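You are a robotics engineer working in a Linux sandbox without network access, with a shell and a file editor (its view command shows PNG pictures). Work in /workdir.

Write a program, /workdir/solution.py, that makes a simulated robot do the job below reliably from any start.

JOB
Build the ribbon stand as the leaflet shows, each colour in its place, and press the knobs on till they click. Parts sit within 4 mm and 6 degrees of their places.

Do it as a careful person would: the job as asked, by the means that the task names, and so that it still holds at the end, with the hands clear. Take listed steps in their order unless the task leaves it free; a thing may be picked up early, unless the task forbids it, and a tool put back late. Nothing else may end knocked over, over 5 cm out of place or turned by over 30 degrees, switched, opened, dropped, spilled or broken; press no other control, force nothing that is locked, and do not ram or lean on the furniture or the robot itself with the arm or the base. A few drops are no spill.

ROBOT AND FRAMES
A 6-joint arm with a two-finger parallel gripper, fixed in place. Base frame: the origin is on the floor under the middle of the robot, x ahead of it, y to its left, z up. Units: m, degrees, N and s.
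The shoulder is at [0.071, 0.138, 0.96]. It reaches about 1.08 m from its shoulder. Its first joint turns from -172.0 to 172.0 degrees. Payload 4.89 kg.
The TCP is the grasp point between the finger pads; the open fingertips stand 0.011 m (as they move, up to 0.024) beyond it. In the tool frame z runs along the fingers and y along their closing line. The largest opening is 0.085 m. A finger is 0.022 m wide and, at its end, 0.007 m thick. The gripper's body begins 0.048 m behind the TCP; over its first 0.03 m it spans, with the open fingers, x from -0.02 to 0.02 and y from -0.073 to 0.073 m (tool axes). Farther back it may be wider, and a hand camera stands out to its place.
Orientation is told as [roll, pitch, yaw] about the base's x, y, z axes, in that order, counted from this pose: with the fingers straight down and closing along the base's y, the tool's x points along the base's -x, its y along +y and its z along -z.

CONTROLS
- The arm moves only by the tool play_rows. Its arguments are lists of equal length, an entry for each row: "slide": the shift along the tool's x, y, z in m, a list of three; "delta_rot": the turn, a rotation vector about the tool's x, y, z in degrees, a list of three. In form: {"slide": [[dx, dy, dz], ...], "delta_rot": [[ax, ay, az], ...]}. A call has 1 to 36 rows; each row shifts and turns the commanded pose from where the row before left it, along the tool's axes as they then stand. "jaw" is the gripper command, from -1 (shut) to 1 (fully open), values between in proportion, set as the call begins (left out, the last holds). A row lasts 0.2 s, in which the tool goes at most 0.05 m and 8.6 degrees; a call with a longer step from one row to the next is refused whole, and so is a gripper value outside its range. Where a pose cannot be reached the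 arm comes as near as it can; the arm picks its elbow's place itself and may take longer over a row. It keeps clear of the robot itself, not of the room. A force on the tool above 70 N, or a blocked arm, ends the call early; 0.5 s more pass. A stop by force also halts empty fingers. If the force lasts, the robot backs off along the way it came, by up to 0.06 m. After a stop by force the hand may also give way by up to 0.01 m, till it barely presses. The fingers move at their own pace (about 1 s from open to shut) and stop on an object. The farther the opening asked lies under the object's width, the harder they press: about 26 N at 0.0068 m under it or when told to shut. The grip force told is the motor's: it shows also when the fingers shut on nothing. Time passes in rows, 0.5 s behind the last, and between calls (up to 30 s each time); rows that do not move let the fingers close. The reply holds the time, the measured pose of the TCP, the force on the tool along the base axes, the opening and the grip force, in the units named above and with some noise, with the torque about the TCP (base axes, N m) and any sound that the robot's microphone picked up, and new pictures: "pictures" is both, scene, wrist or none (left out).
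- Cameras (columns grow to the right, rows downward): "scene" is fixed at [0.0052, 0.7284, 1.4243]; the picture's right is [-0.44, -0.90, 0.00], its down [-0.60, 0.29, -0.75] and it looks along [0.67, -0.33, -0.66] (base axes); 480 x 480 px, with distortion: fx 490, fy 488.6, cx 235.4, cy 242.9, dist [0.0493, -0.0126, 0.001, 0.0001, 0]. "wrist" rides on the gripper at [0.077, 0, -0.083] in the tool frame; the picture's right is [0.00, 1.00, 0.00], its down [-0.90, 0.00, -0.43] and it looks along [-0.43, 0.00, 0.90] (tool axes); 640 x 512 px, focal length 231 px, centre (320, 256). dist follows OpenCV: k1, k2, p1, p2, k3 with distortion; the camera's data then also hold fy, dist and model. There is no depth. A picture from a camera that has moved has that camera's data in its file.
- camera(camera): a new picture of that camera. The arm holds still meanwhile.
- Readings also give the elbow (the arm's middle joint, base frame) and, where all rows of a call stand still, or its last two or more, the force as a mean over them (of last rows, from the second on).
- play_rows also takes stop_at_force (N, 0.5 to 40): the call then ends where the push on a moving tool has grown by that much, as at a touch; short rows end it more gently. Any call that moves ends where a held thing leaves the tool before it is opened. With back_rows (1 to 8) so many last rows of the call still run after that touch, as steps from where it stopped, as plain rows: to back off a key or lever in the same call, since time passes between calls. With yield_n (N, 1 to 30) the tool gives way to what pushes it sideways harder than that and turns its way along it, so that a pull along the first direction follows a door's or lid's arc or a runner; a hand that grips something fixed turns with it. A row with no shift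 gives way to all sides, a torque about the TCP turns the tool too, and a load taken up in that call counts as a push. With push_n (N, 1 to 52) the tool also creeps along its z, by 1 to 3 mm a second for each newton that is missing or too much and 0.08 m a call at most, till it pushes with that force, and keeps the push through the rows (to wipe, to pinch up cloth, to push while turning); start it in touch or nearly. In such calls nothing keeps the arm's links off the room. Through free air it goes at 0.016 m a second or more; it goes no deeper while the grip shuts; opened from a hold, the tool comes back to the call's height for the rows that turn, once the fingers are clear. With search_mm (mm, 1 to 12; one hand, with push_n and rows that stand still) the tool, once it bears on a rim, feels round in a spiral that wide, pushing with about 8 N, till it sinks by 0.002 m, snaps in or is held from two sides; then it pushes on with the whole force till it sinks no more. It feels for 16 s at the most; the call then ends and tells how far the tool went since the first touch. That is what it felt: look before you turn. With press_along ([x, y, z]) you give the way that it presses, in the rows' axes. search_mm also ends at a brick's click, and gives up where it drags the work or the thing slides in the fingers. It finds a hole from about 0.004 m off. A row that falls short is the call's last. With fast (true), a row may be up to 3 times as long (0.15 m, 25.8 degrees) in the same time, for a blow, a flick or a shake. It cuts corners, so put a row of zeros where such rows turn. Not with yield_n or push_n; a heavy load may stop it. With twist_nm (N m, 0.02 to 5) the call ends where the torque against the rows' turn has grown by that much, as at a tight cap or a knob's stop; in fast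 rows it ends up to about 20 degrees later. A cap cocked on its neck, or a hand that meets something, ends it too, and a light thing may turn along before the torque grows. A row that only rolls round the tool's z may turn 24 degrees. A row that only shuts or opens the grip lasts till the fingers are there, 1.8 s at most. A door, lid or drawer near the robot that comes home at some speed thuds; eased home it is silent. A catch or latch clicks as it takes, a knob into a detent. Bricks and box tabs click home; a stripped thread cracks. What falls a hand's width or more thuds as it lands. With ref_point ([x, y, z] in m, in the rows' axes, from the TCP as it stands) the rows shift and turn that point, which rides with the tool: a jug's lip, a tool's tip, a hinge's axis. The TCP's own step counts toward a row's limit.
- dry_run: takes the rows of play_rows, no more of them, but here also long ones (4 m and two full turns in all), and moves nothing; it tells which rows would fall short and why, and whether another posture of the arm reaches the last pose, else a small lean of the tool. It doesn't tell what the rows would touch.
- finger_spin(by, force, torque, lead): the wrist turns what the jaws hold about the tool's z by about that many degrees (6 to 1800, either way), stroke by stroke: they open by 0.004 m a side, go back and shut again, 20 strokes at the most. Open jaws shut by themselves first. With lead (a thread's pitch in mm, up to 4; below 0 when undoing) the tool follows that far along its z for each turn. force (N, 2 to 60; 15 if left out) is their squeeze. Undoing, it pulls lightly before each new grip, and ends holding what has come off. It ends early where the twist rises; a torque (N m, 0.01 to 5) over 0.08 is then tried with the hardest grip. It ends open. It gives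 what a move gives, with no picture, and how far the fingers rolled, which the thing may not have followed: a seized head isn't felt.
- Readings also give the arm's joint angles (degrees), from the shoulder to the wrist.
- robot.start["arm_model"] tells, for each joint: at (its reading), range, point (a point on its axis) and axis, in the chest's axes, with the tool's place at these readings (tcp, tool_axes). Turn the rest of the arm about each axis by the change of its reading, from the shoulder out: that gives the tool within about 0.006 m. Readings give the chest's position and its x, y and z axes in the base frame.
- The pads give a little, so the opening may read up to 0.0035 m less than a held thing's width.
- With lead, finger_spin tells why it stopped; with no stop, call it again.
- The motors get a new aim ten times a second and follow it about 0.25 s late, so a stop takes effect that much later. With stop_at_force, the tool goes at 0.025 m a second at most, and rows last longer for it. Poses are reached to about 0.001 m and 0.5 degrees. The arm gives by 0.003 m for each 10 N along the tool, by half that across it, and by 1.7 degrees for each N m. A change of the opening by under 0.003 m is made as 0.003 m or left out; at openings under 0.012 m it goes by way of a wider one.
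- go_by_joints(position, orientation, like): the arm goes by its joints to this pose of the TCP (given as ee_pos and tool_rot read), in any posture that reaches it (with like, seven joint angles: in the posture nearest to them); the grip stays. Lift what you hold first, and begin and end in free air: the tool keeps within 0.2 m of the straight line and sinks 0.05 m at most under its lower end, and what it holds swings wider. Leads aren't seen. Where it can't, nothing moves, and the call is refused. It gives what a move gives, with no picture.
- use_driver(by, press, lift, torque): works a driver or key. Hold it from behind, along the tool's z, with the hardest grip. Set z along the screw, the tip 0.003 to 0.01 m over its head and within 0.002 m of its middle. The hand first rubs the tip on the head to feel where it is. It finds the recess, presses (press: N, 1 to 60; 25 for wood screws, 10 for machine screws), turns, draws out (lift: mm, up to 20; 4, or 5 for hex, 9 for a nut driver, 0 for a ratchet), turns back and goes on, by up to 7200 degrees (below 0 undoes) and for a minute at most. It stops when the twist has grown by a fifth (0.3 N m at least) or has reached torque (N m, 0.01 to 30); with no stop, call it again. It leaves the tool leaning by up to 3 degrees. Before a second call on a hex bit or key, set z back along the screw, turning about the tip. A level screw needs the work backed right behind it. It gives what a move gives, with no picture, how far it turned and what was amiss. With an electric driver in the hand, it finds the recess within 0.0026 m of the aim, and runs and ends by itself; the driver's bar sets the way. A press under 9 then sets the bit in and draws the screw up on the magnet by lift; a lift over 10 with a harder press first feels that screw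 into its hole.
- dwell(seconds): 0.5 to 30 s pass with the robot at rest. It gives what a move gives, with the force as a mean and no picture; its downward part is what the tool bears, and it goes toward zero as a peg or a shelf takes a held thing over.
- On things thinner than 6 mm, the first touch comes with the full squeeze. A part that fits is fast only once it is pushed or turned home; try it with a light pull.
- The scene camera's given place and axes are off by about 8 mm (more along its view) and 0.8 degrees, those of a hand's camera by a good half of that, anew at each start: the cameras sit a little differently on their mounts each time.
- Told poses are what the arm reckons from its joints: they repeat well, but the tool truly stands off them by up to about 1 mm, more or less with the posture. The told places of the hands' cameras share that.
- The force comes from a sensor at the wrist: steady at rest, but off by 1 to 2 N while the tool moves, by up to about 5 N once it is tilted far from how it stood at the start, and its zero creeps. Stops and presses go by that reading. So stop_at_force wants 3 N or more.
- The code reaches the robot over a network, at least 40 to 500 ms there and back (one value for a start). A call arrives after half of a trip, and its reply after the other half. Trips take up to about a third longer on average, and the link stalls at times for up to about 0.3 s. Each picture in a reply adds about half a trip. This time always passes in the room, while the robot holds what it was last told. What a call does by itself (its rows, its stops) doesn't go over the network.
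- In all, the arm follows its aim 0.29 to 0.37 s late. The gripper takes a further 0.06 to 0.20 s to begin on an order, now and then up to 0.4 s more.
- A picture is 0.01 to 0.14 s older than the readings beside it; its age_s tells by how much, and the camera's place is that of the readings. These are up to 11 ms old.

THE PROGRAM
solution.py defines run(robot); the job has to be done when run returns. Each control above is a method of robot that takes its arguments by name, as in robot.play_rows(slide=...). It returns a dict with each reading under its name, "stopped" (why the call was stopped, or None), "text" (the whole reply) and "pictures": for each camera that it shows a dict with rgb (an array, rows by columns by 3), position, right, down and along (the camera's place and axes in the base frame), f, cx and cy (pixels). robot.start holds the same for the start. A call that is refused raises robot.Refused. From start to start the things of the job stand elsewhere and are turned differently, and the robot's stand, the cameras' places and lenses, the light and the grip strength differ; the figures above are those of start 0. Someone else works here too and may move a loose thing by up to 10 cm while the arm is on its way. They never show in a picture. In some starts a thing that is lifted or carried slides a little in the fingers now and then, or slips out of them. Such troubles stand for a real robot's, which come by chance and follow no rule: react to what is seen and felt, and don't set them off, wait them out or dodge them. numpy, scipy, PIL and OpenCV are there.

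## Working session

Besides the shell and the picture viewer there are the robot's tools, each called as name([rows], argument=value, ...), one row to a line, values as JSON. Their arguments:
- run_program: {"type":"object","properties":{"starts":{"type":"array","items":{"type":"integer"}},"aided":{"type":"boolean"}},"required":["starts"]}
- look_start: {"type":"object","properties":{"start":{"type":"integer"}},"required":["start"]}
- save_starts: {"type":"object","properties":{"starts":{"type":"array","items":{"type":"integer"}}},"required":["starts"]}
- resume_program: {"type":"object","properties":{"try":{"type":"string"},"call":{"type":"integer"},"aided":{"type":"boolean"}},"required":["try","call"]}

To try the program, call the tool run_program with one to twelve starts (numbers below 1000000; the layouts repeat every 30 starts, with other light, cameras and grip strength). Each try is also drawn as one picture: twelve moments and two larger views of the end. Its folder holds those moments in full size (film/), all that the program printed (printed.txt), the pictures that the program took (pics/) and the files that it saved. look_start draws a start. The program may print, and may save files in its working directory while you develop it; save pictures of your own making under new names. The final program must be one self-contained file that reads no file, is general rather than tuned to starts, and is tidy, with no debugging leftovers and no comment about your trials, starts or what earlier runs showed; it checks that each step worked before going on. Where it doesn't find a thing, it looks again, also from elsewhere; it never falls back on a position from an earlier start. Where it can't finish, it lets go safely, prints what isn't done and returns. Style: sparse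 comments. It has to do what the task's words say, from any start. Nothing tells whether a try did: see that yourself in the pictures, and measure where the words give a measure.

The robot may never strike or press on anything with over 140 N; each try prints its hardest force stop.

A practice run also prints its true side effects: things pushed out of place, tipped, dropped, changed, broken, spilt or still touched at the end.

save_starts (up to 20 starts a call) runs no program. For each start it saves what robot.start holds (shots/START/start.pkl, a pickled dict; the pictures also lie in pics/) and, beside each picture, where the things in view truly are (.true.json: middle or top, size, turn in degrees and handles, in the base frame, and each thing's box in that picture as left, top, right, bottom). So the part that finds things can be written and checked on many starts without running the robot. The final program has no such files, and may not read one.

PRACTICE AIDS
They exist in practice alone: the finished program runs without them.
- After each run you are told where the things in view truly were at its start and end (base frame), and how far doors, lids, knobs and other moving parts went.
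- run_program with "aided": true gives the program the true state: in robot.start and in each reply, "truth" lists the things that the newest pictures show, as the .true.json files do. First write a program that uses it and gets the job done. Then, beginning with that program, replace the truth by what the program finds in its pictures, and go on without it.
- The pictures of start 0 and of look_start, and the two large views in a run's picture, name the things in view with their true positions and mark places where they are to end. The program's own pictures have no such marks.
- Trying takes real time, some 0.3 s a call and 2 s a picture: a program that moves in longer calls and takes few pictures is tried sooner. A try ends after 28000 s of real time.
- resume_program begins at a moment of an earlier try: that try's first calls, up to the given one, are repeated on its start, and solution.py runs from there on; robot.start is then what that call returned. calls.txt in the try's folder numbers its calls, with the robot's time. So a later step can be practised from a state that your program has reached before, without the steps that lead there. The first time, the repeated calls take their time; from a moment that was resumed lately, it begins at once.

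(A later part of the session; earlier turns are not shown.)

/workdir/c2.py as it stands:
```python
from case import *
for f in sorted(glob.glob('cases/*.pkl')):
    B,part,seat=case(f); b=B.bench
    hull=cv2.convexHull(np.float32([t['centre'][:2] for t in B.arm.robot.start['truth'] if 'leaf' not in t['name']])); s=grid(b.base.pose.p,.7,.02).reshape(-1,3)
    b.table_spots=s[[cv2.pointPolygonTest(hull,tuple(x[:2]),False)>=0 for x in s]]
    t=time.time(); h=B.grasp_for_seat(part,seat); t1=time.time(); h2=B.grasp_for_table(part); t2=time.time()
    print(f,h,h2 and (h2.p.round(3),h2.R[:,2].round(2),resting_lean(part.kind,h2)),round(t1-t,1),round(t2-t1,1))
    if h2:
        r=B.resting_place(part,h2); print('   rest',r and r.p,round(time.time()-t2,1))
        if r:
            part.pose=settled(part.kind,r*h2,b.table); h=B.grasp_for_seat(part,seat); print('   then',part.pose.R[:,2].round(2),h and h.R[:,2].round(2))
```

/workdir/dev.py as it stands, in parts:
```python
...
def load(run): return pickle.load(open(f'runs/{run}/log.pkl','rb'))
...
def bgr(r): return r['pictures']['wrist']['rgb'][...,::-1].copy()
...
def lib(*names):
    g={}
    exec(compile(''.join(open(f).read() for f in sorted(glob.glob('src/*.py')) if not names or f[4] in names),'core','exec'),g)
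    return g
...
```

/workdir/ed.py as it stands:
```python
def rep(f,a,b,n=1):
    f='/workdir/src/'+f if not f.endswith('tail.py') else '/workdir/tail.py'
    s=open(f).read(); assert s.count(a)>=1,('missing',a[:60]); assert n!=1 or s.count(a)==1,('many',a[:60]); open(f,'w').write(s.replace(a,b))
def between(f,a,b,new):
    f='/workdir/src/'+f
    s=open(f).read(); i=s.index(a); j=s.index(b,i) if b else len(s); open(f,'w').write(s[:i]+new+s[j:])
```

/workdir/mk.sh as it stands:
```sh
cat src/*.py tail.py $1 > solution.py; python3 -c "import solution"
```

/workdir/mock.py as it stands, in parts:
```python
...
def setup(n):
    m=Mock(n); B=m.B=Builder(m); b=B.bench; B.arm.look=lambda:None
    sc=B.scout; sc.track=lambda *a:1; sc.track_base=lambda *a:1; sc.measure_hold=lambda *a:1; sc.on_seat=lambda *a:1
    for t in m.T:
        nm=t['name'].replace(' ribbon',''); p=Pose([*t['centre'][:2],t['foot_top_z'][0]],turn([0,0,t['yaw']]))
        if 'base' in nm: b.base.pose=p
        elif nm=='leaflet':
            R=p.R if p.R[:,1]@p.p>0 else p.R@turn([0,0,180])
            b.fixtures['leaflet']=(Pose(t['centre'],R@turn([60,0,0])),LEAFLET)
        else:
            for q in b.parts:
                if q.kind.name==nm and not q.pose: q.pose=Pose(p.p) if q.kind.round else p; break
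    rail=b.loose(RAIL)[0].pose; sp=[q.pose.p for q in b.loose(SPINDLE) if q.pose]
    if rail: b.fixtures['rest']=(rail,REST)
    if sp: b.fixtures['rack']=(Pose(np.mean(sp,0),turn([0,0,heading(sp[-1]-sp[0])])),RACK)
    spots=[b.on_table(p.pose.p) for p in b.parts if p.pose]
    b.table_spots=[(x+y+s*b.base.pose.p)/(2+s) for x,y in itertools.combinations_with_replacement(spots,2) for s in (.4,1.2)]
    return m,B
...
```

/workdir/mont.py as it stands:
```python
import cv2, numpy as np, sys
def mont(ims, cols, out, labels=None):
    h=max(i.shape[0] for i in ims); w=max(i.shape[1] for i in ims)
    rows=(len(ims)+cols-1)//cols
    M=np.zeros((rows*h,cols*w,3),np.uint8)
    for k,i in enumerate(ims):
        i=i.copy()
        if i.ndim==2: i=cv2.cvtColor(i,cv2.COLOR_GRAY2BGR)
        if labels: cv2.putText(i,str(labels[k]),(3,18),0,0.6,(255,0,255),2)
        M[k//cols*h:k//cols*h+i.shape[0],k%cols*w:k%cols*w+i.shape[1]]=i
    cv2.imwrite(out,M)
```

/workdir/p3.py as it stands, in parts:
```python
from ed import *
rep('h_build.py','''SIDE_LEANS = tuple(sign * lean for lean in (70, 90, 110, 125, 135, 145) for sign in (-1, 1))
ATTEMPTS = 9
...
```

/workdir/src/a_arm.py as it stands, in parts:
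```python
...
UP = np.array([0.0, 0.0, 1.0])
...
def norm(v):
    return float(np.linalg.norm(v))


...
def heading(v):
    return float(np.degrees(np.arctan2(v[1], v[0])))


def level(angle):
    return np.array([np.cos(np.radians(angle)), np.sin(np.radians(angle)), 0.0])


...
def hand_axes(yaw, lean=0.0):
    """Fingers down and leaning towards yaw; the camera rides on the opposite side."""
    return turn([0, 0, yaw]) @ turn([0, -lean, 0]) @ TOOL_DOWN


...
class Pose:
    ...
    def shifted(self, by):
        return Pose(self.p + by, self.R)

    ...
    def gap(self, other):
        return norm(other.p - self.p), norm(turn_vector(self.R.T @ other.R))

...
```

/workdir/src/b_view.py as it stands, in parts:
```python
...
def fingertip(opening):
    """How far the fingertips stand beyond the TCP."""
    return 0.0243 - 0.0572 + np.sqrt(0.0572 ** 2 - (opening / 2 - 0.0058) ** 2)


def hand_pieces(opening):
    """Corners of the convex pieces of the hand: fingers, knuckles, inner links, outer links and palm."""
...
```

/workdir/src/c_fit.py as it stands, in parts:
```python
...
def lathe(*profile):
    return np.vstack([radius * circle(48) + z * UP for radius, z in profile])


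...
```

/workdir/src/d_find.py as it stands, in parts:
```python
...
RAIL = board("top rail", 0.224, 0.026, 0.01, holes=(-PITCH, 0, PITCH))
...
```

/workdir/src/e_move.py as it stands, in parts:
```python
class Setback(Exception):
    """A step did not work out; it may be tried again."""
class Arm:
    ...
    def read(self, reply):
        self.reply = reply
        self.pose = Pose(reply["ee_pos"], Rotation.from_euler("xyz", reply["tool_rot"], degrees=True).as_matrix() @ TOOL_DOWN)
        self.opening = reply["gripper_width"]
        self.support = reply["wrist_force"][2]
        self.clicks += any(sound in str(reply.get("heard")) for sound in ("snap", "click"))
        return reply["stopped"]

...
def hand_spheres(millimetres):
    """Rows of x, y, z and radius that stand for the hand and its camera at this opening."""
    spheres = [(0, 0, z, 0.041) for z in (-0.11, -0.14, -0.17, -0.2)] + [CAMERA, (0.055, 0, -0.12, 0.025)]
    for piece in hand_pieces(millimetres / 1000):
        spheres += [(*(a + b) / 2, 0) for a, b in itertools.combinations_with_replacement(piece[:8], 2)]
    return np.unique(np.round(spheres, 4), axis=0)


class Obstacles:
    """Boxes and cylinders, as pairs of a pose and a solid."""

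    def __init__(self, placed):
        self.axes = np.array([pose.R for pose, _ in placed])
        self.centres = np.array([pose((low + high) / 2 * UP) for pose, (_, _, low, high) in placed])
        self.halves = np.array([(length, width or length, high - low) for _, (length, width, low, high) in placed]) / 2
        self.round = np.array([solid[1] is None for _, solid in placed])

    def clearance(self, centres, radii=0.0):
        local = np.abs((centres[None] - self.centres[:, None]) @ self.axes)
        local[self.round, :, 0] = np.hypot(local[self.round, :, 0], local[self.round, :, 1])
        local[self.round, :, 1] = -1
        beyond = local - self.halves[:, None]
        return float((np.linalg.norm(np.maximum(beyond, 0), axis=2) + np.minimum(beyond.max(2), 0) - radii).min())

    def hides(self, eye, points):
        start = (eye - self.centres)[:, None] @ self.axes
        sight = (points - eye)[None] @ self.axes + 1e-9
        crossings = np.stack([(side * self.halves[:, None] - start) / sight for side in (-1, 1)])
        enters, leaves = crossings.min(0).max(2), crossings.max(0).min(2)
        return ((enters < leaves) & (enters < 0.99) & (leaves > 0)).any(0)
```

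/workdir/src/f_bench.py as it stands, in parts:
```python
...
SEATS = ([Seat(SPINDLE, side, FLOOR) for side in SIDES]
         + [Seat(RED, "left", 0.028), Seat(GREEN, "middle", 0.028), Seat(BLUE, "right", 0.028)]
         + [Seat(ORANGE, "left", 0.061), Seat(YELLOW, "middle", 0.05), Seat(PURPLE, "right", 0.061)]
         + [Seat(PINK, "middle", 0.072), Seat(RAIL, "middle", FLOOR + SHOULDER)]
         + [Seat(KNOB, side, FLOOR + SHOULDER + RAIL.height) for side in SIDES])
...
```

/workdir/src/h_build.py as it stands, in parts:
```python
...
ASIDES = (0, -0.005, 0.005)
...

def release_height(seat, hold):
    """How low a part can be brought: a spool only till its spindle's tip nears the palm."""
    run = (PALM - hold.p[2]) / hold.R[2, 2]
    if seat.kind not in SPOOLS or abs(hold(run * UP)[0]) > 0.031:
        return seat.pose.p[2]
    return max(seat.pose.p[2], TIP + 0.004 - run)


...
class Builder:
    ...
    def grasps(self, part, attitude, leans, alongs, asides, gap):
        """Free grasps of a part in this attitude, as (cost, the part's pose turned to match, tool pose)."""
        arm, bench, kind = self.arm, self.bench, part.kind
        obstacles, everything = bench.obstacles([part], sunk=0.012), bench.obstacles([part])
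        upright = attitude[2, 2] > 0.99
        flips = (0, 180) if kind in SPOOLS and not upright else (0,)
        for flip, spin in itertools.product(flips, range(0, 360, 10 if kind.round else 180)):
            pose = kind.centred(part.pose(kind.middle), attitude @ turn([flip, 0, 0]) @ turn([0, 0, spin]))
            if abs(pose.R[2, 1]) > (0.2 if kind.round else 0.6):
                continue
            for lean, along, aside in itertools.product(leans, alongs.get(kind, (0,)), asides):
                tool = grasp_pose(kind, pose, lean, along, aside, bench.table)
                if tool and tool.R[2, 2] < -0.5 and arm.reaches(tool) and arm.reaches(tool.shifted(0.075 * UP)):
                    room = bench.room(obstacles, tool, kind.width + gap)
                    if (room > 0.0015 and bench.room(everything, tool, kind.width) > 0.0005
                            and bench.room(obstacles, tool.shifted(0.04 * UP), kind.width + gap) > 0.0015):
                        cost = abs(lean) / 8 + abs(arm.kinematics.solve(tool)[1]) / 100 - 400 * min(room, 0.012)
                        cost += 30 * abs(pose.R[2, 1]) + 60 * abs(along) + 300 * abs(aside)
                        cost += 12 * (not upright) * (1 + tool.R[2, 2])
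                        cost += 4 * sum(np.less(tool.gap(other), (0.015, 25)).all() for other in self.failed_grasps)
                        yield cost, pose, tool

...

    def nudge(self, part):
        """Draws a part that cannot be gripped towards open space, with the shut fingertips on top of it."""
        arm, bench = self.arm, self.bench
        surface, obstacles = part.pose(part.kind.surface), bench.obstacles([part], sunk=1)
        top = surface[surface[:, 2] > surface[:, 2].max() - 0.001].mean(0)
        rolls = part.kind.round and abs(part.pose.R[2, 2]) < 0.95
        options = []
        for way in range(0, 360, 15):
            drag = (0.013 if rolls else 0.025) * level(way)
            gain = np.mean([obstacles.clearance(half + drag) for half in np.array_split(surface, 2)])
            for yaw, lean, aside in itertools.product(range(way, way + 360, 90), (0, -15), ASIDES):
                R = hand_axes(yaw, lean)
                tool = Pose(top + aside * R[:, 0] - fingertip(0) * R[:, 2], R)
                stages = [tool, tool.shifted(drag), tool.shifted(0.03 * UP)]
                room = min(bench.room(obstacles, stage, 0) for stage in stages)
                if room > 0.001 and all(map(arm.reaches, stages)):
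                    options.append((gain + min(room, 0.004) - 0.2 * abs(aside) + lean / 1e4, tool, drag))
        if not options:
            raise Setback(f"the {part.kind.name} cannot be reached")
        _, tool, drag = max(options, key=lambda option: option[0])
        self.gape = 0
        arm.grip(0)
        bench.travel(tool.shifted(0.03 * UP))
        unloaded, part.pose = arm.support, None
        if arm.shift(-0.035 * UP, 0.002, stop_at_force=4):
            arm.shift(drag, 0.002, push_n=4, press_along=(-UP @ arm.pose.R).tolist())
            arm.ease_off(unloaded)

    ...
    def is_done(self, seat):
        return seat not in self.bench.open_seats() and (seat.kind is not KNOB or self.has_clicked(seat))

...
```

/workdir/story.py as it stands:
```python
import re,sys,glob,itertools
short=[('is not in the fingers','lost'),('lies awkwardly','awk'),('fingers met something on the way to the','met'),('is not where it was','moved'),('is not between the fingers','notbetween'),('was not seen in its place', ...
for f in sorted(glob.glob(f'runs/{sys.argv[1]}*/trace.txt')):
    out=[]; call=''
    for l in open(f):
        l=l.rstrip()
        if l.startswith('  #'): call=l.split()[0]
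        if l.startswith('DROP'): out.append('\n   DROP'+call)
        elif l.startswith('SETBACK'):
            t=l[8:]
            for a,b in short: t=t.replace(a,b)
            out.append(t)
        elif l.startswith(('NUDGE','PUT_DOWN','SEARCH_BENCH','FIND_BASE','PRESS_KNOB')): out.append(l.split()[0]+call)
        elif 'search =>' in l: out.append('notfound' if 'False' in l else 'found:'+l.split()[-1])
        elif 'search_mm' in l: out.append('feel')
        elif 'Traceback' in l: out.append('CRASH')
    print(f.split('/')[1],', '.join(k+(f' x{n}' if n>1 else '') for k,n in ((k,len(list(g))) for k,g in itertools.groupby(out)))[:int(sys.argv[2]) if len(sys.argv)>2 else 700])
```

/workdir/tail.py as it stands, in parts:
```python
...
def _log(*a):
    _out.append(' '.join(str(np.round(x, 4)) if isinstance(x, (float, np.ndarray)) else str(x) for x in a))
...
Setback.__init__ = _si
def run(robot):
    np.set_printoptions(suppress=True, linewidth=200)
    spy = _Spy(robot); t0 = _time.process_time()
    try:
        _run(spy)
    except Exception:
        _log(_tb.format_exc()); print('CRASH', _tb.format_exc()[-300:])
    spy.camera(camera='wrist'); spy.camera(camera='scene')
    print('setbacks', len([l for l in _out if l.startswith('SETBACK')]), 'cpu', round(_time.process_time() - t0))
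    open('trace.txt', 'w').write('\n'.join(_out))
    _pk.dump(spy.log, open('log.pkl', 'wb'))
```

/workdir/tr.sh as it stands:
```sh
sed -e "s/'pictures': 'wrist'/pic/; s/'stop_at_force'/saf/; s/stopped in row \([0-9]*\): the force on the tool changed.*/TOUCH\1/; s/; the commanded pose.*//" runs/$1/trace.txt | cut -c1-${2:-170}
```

```bash
cd /workdir; python3 story.py 012 620; sh tr.sh 012_start26 200 | awk '/DROP top/{n=1} n' | grep -A9 "^NUDGE" | head -11 | cut -c1-170; sh tr.sh 012_start25 200 | grep "search =>" | tail -2 | cut -c1-200;  python3 - <<'E'
from dev import *
L=load('012_start25')
for k,r in enumerate(L):
    T=[t for t in r.get('truth',[]) if t['name']=='knob' and t['centre'][2]<.85]
    if k>215 and T: print(k,[(t['centre'],t['tilt']) for t in T])
E
```

```text
012_start17 feel, 
   DROP#38, spindle lost, found:96/90, spindle moved, found:90/90, PUT_DOWN#55, spindle awk, found:90/90, 
   DROP#78, red lost, found:90/90, met purple, found:0/0, 
   DROP#161, top rail lost, found:6/6, notfound, 
   DROP#190, knob lost, found:0/0 x2, 
   DROP#232, knob lost, found:180/180, PUT_DOWN#248, knob awk, found:107/125
012_start19 
   DROP#33, spindle lost, found:0/0, 
   DROP#59, red lost, found:35/35, 
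   DROP#138, top rail lost, found:35/34, NUDGE#146, top rail awk, found:0/0, 
   DROP#167, knob lost, found:179/180, PUT_DOWN#184, knob awk, found:93/125, 
   DROP#223, knob lost, found:78/80
012_start22 
   DROP#27, spindle lost, found:108/108, 
   DROP#113, pink lost, found:0/180, 
   DROP#144, knob lost, found:0/0, 
   DROP#182, knob lost, found:79/80
012_start24 
   DROP#26, spindle lost, found:91/90, PUT_DOWN#41, spindle awk, found:90/90, feel, 
   DROP#84, green lost, found:0/0, yellow moved, found:0/0, 
   DROP#182, knob lost, found:0/0, 
   DROP#209, knob lost, found:0/0
012_start25 
   DROP#33, spindle lost, found:0/0, 
   DROP#55, red lost, found:0/0, 
   DROP#140, knob lost, notfound, SEARCH_BENCH#170, notfound x2, knob was not found, notfound, SEARCH_BENCH#182, notfound x2, knob was not found, notfound, SEARCH_BENCH#194, notfound x2, knob was not found, notfound, SEARCH_BENCH#206, notfound x2, knob was not found, notfound, SEARCH_BENCH#218, notfound x2, knob was not found, notfound, SEARCH_BENCH#230, notfound x2, knob was not found, notfound, SEARCH_BENCH#245, notfound x2, knob was not found, notfound, SEARCH_BENCH#257, notfound x2, knob was not found, notfound, SEARCH_BENCH#269, notfoun
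012_start26 
   DROP#16, spindle lost, found:89/90, 
   DROP#67, green lost, found:0/0, 
   DROP#134, top rail lost, found:90/90, NUDGE#142, top rail awk, found:90/90, NUDGE#152, top rail awk, found:90/90, NUDGE#162, top rail awk, found:90/90, NUDGE#172, top rail awk, found:90/90, NUDGE#181, top rail awk, found:90/90, NUDGE#190, top rail awk, found:90/90, NUDGE#200, top rail awk, found:90/90, NUDGE#209, top rail awk, found:90/90, NUDGE#219, top rail awk, found:90/90, NUDGE#228, top rail awk, found:90/90, NUDGE#238, top rail awk, found:90/90, NUDGE#247, top rail awk, found:90/90, NUDGE#256, top rail awk, found:90/90, NUDGE#26
012_start27 
   DROP#15, spindle lost, found:0/0, 
   DROP#91, yellow lost, found:0/0, 
   DROP#130, top rail lost, found:0/0, met top rail, knob lost, found:82/83, 
   DROP#187, knob lost, notfound, SEARCH_BENCH#206, found:79/80, 
   DROP#219, knob lost, found:79/80
012_start28 
   DROP#26, spindle lost, found:90/90, met spindle x4, PUT_DOWN#64, spindle awk, found:90/90, 
   DROP#132, yellow lost, found:89/90, 
   DROP#171, top rail lost, found:8/7, 
   DROP#203, knob lost, found:0/0, 
   DROP#230, knob lost, found:180/180, PUT_DOWN#246, knob awk, found:82/83
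NUDGE ('top rail', '[344.7 582.3 753.3] z[ 0.957 -0.291  0.002] yaw73.1')
  #143 t511.1 n4 {'jaw': -1.0} [0.4335, 0.518, 0.9385] [-0.2, -10.2, 162.3] F [-0.66, 0.35, 0.34] w 0.0 
  #144 t519.2 n36 {pic} [0.3596, 0.5727, 0.9081] [-0.6, 1.1, -46.1] F [-0.2, -0.1, 0.5] w 0.0 
  #145 t522.5 n12 {pic} [0.3492, 0.5801, 0.8203] [-0.2, 0.1, -74.6] F [-0.14, 0.08, -0.09] w 0.0 
  #146 t527.1 n20 {saf: 4} [0.3497, 0.5803, 0.7897] [-0.2, 0.1, -74.6] F [-0.3, -0.1, 0.6] w 0.0 TOUCH18
  #147 t530.9 n15 {'push_n': 4} [0.3557, 0.5561, 0.7898] [-0.2, 0.2, -74.6] F [-1.82, 0.45, 4.49] w 0.0 
  #148 t532.4 n3  [0.3556, 0.5561, 0.7898] [-0.2, 0.1, -74.6] F [-0.8, -0.04, 0.56] w 0.0 
SETBACK the top rail lies awkwardly
RECOVER
  #149 t535.2 n10 {pic} [0.3556, 0.5561, 0.9242] [-0.2, 0.1, -74.6] F [-0.62, -0.25, -0.05] w 0.0 
--
    search => False None [([0.396, 0.549, 0.862], 0), ([0.143, 0.109, 0.057], 0), ([0.458, 0.488, 0.862], 0)]
    search => False None [([0.396, 0.549, 0.862], 0), ([0.143, 0.109, 0.057], 0), ([0.458, 0.488, 0.862], 0)]
216 [([0.143, 0.109, 0.057], 0)]
217 [([0.143, 0.109, 0.057], 0)]
218 [([0.143, 0.109, 0.057], 0)]
219 [([0.143, 0.109, 0.057], 0)]
220 [([0.143, 0.109, 0.057], 0)]
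221 [([0.143, 0.109, 0.057], 0)]
222 [([0.143, 0.109, 0.057], 0)]
223 [([0.143, 0.109, 0.057], 0)]
224 [([0.143, 0.109, 0.057], 0)]
225 [([0.143, 0.109, 0.057], 0)]
226 [([0.143, 0.109, 0.057], 0)]
227 [([0.143, 0.109, 0.057], 0)]
228 [([0.143, 0.109, 0.057], 0)]
229 [([0.143, 0.109, 0.057], 0)]
230 [([0.143, 0.109, 0.057], 0)]
231 [([0.143, 0.109, 0.057], 0)]
232 [([0.143, 0.109, 0.057], 0)]
233 [([0.143, 0.109, 0.057], 0)]
234 [([0.143, 0.109, 0.057], 0)]
235 [([0.143, 0.109, 0.057], 0)]
236 [([0.143, 0.109, 0.057], 0)]
237 [([0.143, 0.109, 0.057], 0)]
238 [([0.143, 0.109, 0.057], 0)]
239 [([0.143, 0.109, 0.057], 0)]
240 [([0.143, 0.109, 0.057], 0)]
241 [([0.143, 0.109, 0.057], 0)]
242 [([0.143, 0.109, 0.057], 0)]
243 [([0.143, 0.109, 0.057], 0)]
244 [([0.143, 0.109, 0.057], 0)]
245 [([0.143, 0.109, 0.057], 0)]
246 [([0.143, 0.109, 0.057], 0)]
247 [([0.143, 0.109, 0.057], 0)]
248 [([0.143, 0.109, 0.057], 0)]
249 [([0.143, 0.109, 0.057], 0)]
250 [([0.143, 0.109, 0.057], 0)]
251 [([0.143, 0.109, 0.057], 0)]
252 [([0.143, 0.109, 0.057], 0)]
253 [([0.143, 0.109, 0.057], 0)]
254 [([0.143, 0.109, 0.057], 0)]
255 [([0.143, 0.109, 0.057], 0)]
256 [([0.143, 0.109, 0.057], 0)]
257 [([0.143, 0.109, 0.057], 0)]
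258 [([0.143, 0.109, 0.057], 0)]
259 [([0.143, 0.109, 0.057], 0)]
260 [([0.143, 0.109, 0.057], 0)]
261 [([0.143, 0.109, 0.057], 0)]
262 [([0.143, 0.109, 0.057], 0)]
263 [([0.143, 0.109, 0.057], 0)]
264 [([0.143, 0.109, 0.057], 0)]
265 [([0.143, 0.109, 0.057], 0)]
266 [([0.143, 0.109, 0.057], 0)]
267 [([0.143, 0.109, 0.057], 0)]
268 [([0.143, 0.109, 0.057], 0)]
269 [([0.143, 0.109, 0.057], 0)]
270 [([0.143, 0.109, 0.057], 0)]
271 [([0.143, 0.109, 0.057], 0)]
272 [([0.143, 0.109, 0.057], 0)]
273 [([0.143, 0.109, 0.057], 0)]
274 [([0.143, 0.109, 0.057], 0)]
275 [([0.143, 0.109, 0.057], 0)]
276 [([0.143, 0.109, 0.057], 0)]
277 [([0.143, 0.109, 0.057], 0)]
278 [([0.143, 0.109, 0.057], 0)]
279 [([0.143, 0.109, 0.057], 0)]
280 [([0.143, 0.109, 0.057], 0)]
281 [([0.143, 0.109, 0.057], 0)]
282 [([0.143, 0.109, 0.057], 0)]
283 [([0.143, 0.109, 0.057], 0)]
284 [([0.143, 0.109, 0.057], 0)]
285 [([0.143, 0.109, 0.057], 0)]
286 [([0.143, 0.109, 0.057], 0)]
287 [([0.143, 0.109, 0.057], 0)]
288 [([0.143, 0.109, 0.057], 0)]
289 [([0.143, 0.109, 0.057], 0)]
290 [([0.143, 0.109, 0.057], 0)]
291 [([0.143, 0.109, 0.057], 0)]
292 [([0.143, 0.109, 0.057], 0)]
293 [([0.143, 0.109, 0.057], 0)]
294 [([0.143, 0.109, 0.057], 0)]
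295 [([0.143, 0.109, 0.057], 0)]
296 [([0.143, 0.109, 0.057], 0)]
297 [([0.143, 0.109, 0.057], 0)]
298 [([0.143, 0.109, 0.057], 0)]
299 [([0.143, 0.109, 0.057], 0)]
300 [([0.143, 0.109, 0.057], 0)]
301 [([0.143, 0.109, 0.057], 0)]
302 [([0.143, 0.109, 0.057], 0)]
303 [([0.143, 0.109, 0.057], 0)]
304 [([0.143, 0.109, 0.057], 0)]
305 [([0.143, 0.109, 0.057], 0)]
306 [([0.143, 0.109, 0.057], 0)]
307 [([0.143, 0.109, 0.057], 0)]
308 [([0.143, 0.109, 0.057], 0)]
309 [([0.143, 0.109, 0.057], 0)]
310 [([0.143, 0.109, 0.057], 0)]
311 [([0.143, 0.109, 0.057], 0)]
312 [([0.143, 0.109, 0.057], 0)]
313 [([0.143, 0.109, 0.057], 0)]
314 [([0.143, 0.109, 0.057], 0)]
315 [([0.143, 0.109, 0.057], 0)]
316 [([0.143, 0.109, 0.057], 0)]
317 [([0.143, 0.109, 0.057], 0)]
318 [([0.143, 0.109, 0.057], 0)]
319 [([0.143, 0.109, 0.057], 0)]
320 [([0.143, 0.109, 0.057], 0)]
321 [([0.143, 0.109, 0.057], 0)]
322 [([0.143, 0.109, 0.057], 0)]
323 [([0.143, 0.109, 0.057], 0)]
324 [([0.143, 0.109, 0.057], 0)]
325 [([0.143, 0.109, 0.057], 0)]
326 [([0.143, 0.109, 0.057], 0)]
327 [([0.143, 0.109, 0.057], 0)]
328 [([0.143, 0.109, 0.057], 0)]
329 [([0.143, 0.109, 0.057], 0)]
330 [([0.143, 0.109, 0.057], 0)]
331 [([0.143, 0.109, 0.057], 0)]
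332 [([0.143, 0.109, 0.057], 0)]
333 [([0.143, 0.109, 0.057], 0)]
334 [([0.143, 0.109, 0.057], 0)]
335 [([0.143, 0.109, 0.057], 0)]
336 [([0.143, 0.109, 0.057], 0)]
337 [([0.143, 0.109, 0.057], 0)]
338 [([0.143, 0.109, 0.057], 0)]
339 [([0.143, 0.109, 0.057], 0)]
340 [([0.143, 0.109, 0.057], 0)]
341 [([0.143, 0.109, 0.057], 0)]
342 [([0.143, 0.109, 0.057], 0)]
343 [([0.143, 0.109, 0.057], 0)]
344 [([0.143, 0.109, 0.057], 0)]
345 [([0.143, 0.109, 0.057], 0)]
346 [([0.143, 0.109, 0.057], 0)]
347 [([0.143, 0.109, 0.057], 0)]
348 [([0.143, 0.109, 0.057], 0)]
349 [([0.143, 0.109, 0.057], 0)]
350 [([0.143, 0.109, 0.057], 0)]
351 [([0.143, 0.109, 0.057], 0)]
352 [([0.143, 0.109, 0.057], 0)]
353 [([0.143, 0.109, 0.057], 0)]
354 [([0.143, 0.109, 0.057], 0)]
355 [([0.143, 0.109, 0.057], 0)]
356 [([0.143, 0.109, 0.057], 0)]
357 [([0.143, 0.109, 0.057], 0)]
358 [([0.143, 0.109, 0.057], 0)]
359 [([0.143, 0.109, 0.057], 0)]
360 [([0.143, 0.109, 0.057], 0)]
361 [([0.143, 0.109, 0.057], 0)]
362 [([0.143, 0.109, 0.057], 0)]
363 [([0.143, 0.109, 0.057], 0)]
364 [([0.143, 0.109, 0.057], 0)]
```

```bash
cd /workdir && for s in 28 27 17; do sh tr.sh 012_start$s 200 | grep -B5 "fingers met" | grep "grasp_for\|TOUCH\|fit track" | cut -c1-150; echo; done; sh tr.sh 012_start28 200 | grep "search =>" | head -1;  python3 - <<'E'
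from dev import *
import re
ims=[]
for s in (28,27):
    ls=open(f'runs/012_start{s}/trace.txt').read().split('\n'); ks=[int(ls[i-1].split()[0][1:]) for i,l in enumerate(ls) if 'fingers met' in l]
    L=load(f'012_start{s}'); ims+=[cv2.resize(bgr(L[k]),None,fx=.62,fy=.62,interpolation=cv2.INTER_AREA) for k in ks[::2]]; del L
mont(ims,3,'v/a.png')
E
```

```text
    grasp_for_seat => None 0.03
    grasp_for_table => [-77.1   0.  -42.4] z[ 0.829 -0.     0.559] yaw-180.0 0.023
    fit track 0.83 moved [-0.   0.3 -0. ] [-0.  -0.  -0.1] -> [516.4 448.6 775.8] z[ 0.366 -0.931  0.002] yaw-68.0
  #36 t146.0 n17 {saf: 6, pic, 'jaw': -0.46} [0.5501, 0.3661, 0.787] [-0.1, 34.2, 111.6] F [1.9, -1.32, 5.23] w 0.0236 TOUCH17
    grasp_for_table => [ 77.1   0.  -42.4] z[-0.829  0.     0.559] yaw-0.0 0.023
    fit track 0.89 moved [-0.   0.5 -0.1] [-0. -0.  0.] -> [516.4 448.6 776. ] z[ 0.367 -0.93  -0.001] yaw110.5
  #43 t185.6 n17 {saf: 6, pic, 'jaw': -0.46} [0.5497, 0.3662, 0.7877] [0.0, -34.1, -68.4] F [2.3, -0.41, 6.15] w 0.0231 TOUCH17
    grasp_for_seat => None 0.023
    grasp_for_table => [-77.1   0.  -42.4] z[ 0.829 -0.     0.559] yaw-180.0 0.023
    fit track 0.86 moved [ 0.1  0.4 -0. ] [-0.  -0.  -0.2] -> [516.5 448.5 776.1] z[ 0.365 -0.931 -0.002] yaw111.7
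  #49 t213.5 n18 {saf: 6, pic, 'jaw': -0.46} [0.5492, 0.366, 0.7883] [0.2, 33.7, 111.8] F [2.84, -0.67, 6.28] w 0.0236 TOUCH18
    grasp_for_table => [ 77.1   0.  -42.4] z[-0.829  0.     0.559] yaw-0.0 0.023
    fit track 0.89 moved [-0.1  0.4 -0. ] [-0.  -0.  -0.2] -> [516.3 448.5 776.2] z[ 0.366 -0.93  -0.002] yaw111.4
  #56 t253.5 n18 {saf: 6, pic, 'jaw': -0.46} [0.5492, 0.366, 0.7884] [-0.3, -33.8, -68.1] F [1.99, -0.79, 5.85] w 0.0228 TOUCH18

    grasp_for_seat => [-7.9  0.  26.4] z[ 0.309  0.    -0.951] yaw180.0 0.04
    fit track 0.79 moved [ 0.  -0.2 -0. ] [ 0.   0.  -0.1] -> [507.5 480.7 740.5] z[0. 0. 1.] yaw75.6
  #140 t473.0 n14 {saf: 6, pic, 'jaw': -0.06} [0.5076, 0.4817, 0.7756] [0.1, 18.3, 75.5] F [-0.3, 0.9, -0.2] w 0.0403 TOUCH13

    grasp_for_seat => [ 0.   0.  31.3] z[ 0.  0. -1.] yaw180.0 0.07
    fit track 0.92 moved [-0. -0.  0.] [0. 0. 0.] -> [569.4 256.5 740.1] z[0. 0. 1.] yaw10.0
  #135 t468.1 n15 {saf: 6, pic, 'jaw': 0.65} [0.5696, 0.2574, 0.7893] [-0.1, 0.0, 10.0] F [-0.3, -0.6, 2.3] w 0.0706 TOUCH11

    search => True [516.4 448.3 775.8] z[ 0.367 -0.93   0.001] yaw-68.5 ERR [-0.3 -0.7 -0.1] tilt 90/90
```

View /workdir/v/a.png

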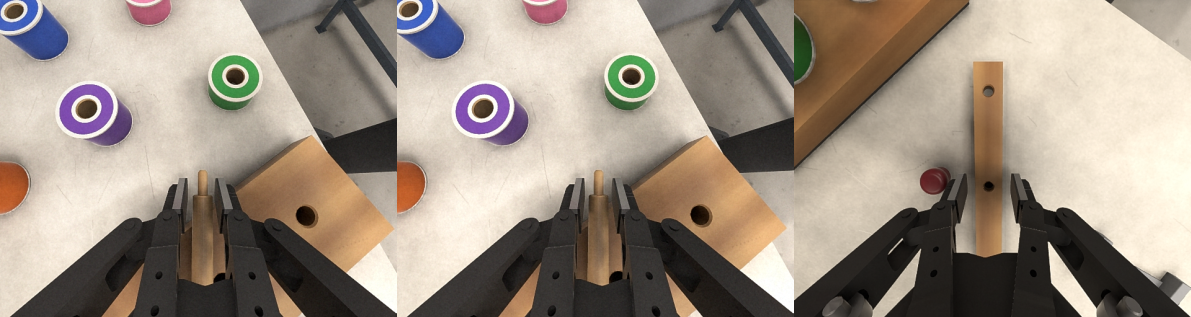

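```bash
cd /workdir && cat > p5.py <<'E'
from ed import *
between('e_move.py','    for piece in hand_pieces(millimetres / 1000):','class Obstacles','''    points = [lathe((0.038, -0.075), (0.038, -0.09))[::2]]
    for piece in hand_pieces(millimetres / 1000):
        points += [np.linspace(a, b, 2 + int(norm(b - a) / 0.011)) for a, b in itertools.combinations(piece[:8], 2)]
    points = np.unique(np.round(np.vstack(points), 4), axis=0)
    return np.vstack([spheres, np.pad(points, ((0, 0), (0, 1)))])


''')
rep('h_build.py','''                        cost += 4 * sum(np.less(tool.gap(other), (0.015, 25)).all() for other in self.failed_grasps)
''','''                        cost += 8 * sum(much_alike(tool, other) for other in self.failed_grasps)
''')
rep('h_build.py','''def release_height(seat, hold):''','''def much_alike(tool, other):
    return norm(tool.p - other.p) < 0.015 and np.abs(np.diag(tool.R.T @ other.R)).min() > 0.9


def release_height(seat, hold):''')
between('h_build.py','    def nudge(self, part):','        if not options:\n            raise Setback(f"the {part.kind.name} cannot be reached")','''    def nudge(self, part):
        """Draws a part that cannot be gripped towards open space, with the shut fingertips on top of it.
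        A rail that stands on edge is drawn by its leading side, so that it falls flat."""
        arm, bench = self.arm, self.bench
        surface, obstacles = part.pose(part.kind.surface), bench.obstacles([part], sunk=1)
        top = surface[surface[:, 2] > surface[:, 2].max() - 0.002].mean(0)
        rolls = part.kind.round and abs(part.pose.R[2, 2]) < 0.95
        on_edge = part.kind is RAIL and abs(part.pose.R[2, 1]) > 0.9
        options = []
        for way in heading(part.pose.R[:, 2]) + np.arange(0, 360, 180 if on_edge else 15):
            drag = (0.013 if rolls else 0.025) * level(way)
            gain = np.mean([obstacles.clearance(half + drag) for half in np.array_split(surface, 2)])
            for swing, lean, aside in itertools.product(range(0, 360, 90), (0, -15), ASIDES):
                R = hand_axes(way + swing, lean)
                lead = on_edge * (0.007 if swing % 180 else 0.011) * level(way)
                tool = Pose(top + lead + aside * R[:, 0] - fingertip(0) * R[:, 2], R)
                stages = [tool, tool.shifted(drag), tool.shifted(0.03 * UP)]
                room = min(bench.room(obstacles, stage, 0) for stage in stages)
                if room > 0.001 and all(map(arm.reaches, stages)):
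                    options.append((gain + min(room, 0.004) - 0.2 * abs(aside) + lean / 1e4, tool, drag))
''')
between('h_build.py','def run(robot):',None,'''def run(robot):
    builder = Builder(robot)
    for stage in (builder.build, builder.stand_clear):
        try:
            stage()
        except Exception as trouble:
            print(f"Stopped: {trouble}.")
    missing = [seat.name for seat in SEATS if not builder.is_done(seat)]
    print("Not done: " + ", ".join(missing) if missing else "The ribbon stand is built.")
''')
rep('tail.py',"def run(robot):\n    np.set","""_b0 = Builder.build
def _b1(self):
    try: _b0(self)
    except Setback: raise
    except Exception:
        _log(_tb.format_exc()); print('CRASH', _tb.format_exc()[-300:]); raise
Builder.build = _b1
def run(robot):
    np.set""")
E
python3 p5.py; python3 - <<'E'
s=open('/workdir/mock.py').read()
s=s.replace("b.table_spots=[(x+y+s*b.base.pose.p)/(2+s) for x,y in itertools.combinations_with_replacement(spots,2) for s in (.4,1.2)]","b.table_spots=np.array([(x+y+s*b.base.pose.p)/(2+s) for x,y in itertools.combinations_with_replacement(spots,2) for s in (.4,1.2)])")
open('/workdir/mock.py','w').write(s)
E
export OMP_NUM_THREADS=1; python3 -c "
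from dev import *
G=lib(); print(len(G['hand_spheres'](70)))"; (python3 mock.py 0 > m0.txt & python3 mock.py 1 > m1.txt; wait); cat m0.txt m1.txt | sort -n | sed 's/noleaf//' | cut -c1-100; python3 c2.py | grep -v "rest\|then" | cut -c1-150
```

```text
856
0 [5, 5, 4] 0 6 6 -32 -32 -32 0 -56 25 25 0 0 0 0 1661 22 
1 [5, 5, 4] 0 0 0 -32 -32 -32 0 0 0 0 0 0 0 0 1519 34 
2 [5, 5, 4] 0 0 0 -32 -32 -32 0 0 0 6 0 0 0 0 1580 32 
3 [5, 5, 4] 0 0 6 -32 -32 -32 0 0 0 0 0 0 0 0 1465 33 
4 [5, 5, 4] 0 0 0 -32 -32 -32 0 0 0 0 0 0 0 0 1557 33 
5 [5, 5, 4] 0 0 6 -32 -32 -32 0 0 0 0 0 0 0 0 1527 29 
6 [5, 5, 4] 0 0 0 -32 -32 -32 0 0 0 0 0 0 0 0 1552 32 
7 [5, 5, 4] 0 0 0 -32 -32 -32 0 0 0 0 0 0 0 0 1489 28 
8 [5, 5, 4] 0 0 0 -32 -32 -32 0 12 0 0 0 0 0 0 1609 29 
9 [5, 5, 4] 0 0 0 -32 -32 -32 0 0 18 0 0 0 0 0 1544 30 
10 [5, 5, 4] 0 0 0 -32 -32 -32 0 0 0 0 0 0 0 0 1554 28 
11 [5, 5, 4] 0 0 0 -32 -32 -32 0 0 - 0 0 0 0 0 1408 30 
12 [5, 5, 4] 0 0 6 -32 -32 -32 0 0 0 0 0 0 0 0 1541 29 
13 [5, 5, 4] 0 0 6 - -32 -32 0 0 0 0 0 0 12 0 1386 25 
14 [5, 5, 4] 0 0 6 -32 -32 -32 0 0 0 0 0 0 0 12 1580 27 
15 [5, 5, 4] 0 0 0 -32 -32 -32 0 0 0 0 0 0 0 0 1541 28 
16 [5, 5, 4] 0 0 0 -32 -32 -32 0 0 0 0 0 0 0 0 1503 32 
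17 [5, 5, 4] 0 0 0 -32 -32 -32 0 0 0 0 0 0 0 0 1573 31 
18 [5, 5, 4] 0 0 0 -32 -32 -32 0 0 0 0 0 0 0 0 1557 31 
19 [5, 5, 4] 6 6 12 -32 -32 -32 0 0 0 6 0 0 0 0 1570 26 
20 [5, 5, 4] 0 0 6 -32 -32 -32 0 0 0 18 0 0 0 25 1559 25 
21 [5, 5, 4] 6 6 12 -32 -32 -32 0 0 0 -32 0 0 0 0 1657 27 
22 [5, 5, 4] 0 0 0 -32 -32 -32 0 0 0 0 0 0 0 0 1494 26 
23 [5, 5, 4] 0 0 0 -32 -32 -32 0 0 0 0 0 0 12 0 1486 28 
24 [5, 5, 4] 0 0 0 -32 -32 -32 0 0 0 0 0 0 6 0 1590 25 
25 [5, 5, 4] 0 0 0 -32 -32 -32 0 0 0 0 0 0 0 0 1478 27 
26 [5, 5, 4] 0 0 0 -32 -32 -32 0 0 0 0 0 0 0 0 1564 27 
27 [5, 5, 4] 0 0 0 -32 -32 -32 0 0 0 0 0 0 0 0 1548 25 
28 [5, 5, 4] 0 0 0 -32 -32 -32 0 0 0 0 0 0 0 0 1524 25 
29 [5, 5, 4] 0 0 0 -32 -32 -32 0 0 0 0 0 0 0 0 1518 25 
cases/011_start17.pkl None (array([-0.002,  0.   ,  0.021]), array([ 0.97, -0.  , -0.26]), (14, np.float64(2.399999999999986))) 0.2 0.6
cases/011_start19.pkl None (array([-0.018, -0.   ,  0.034]), array([ 0.87,  0.  , -0.5 ]), (30, np.float64(3.000000000000014))) 0.1 0.4
cases/011_start22.pkl None (array([-0.004,  0.   ,  0.008]), array([ 0.71, -0.  ,  0.71]), (-50, np.float64(55.0))) 0.1 10.7
cases/011_start24.pkl None (array([-0.08 ,  0.   , -0.037]), array([0.87, 0.  , 0.5 ]), (-34, np.float64(7.400000000000015))) 0.5 1.4
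cases/011_start25.pkl None (array([ 0.003, -0.   ,  0.   ]), array([-0.5 ,  0.  ,  0.87]), (40, np.float64(79.0))) 0.0 1.8
```

```bash
cd /workdir && sh mk.sh && rm -rf runs/00[3-8]*
```

```text
(no output)
```

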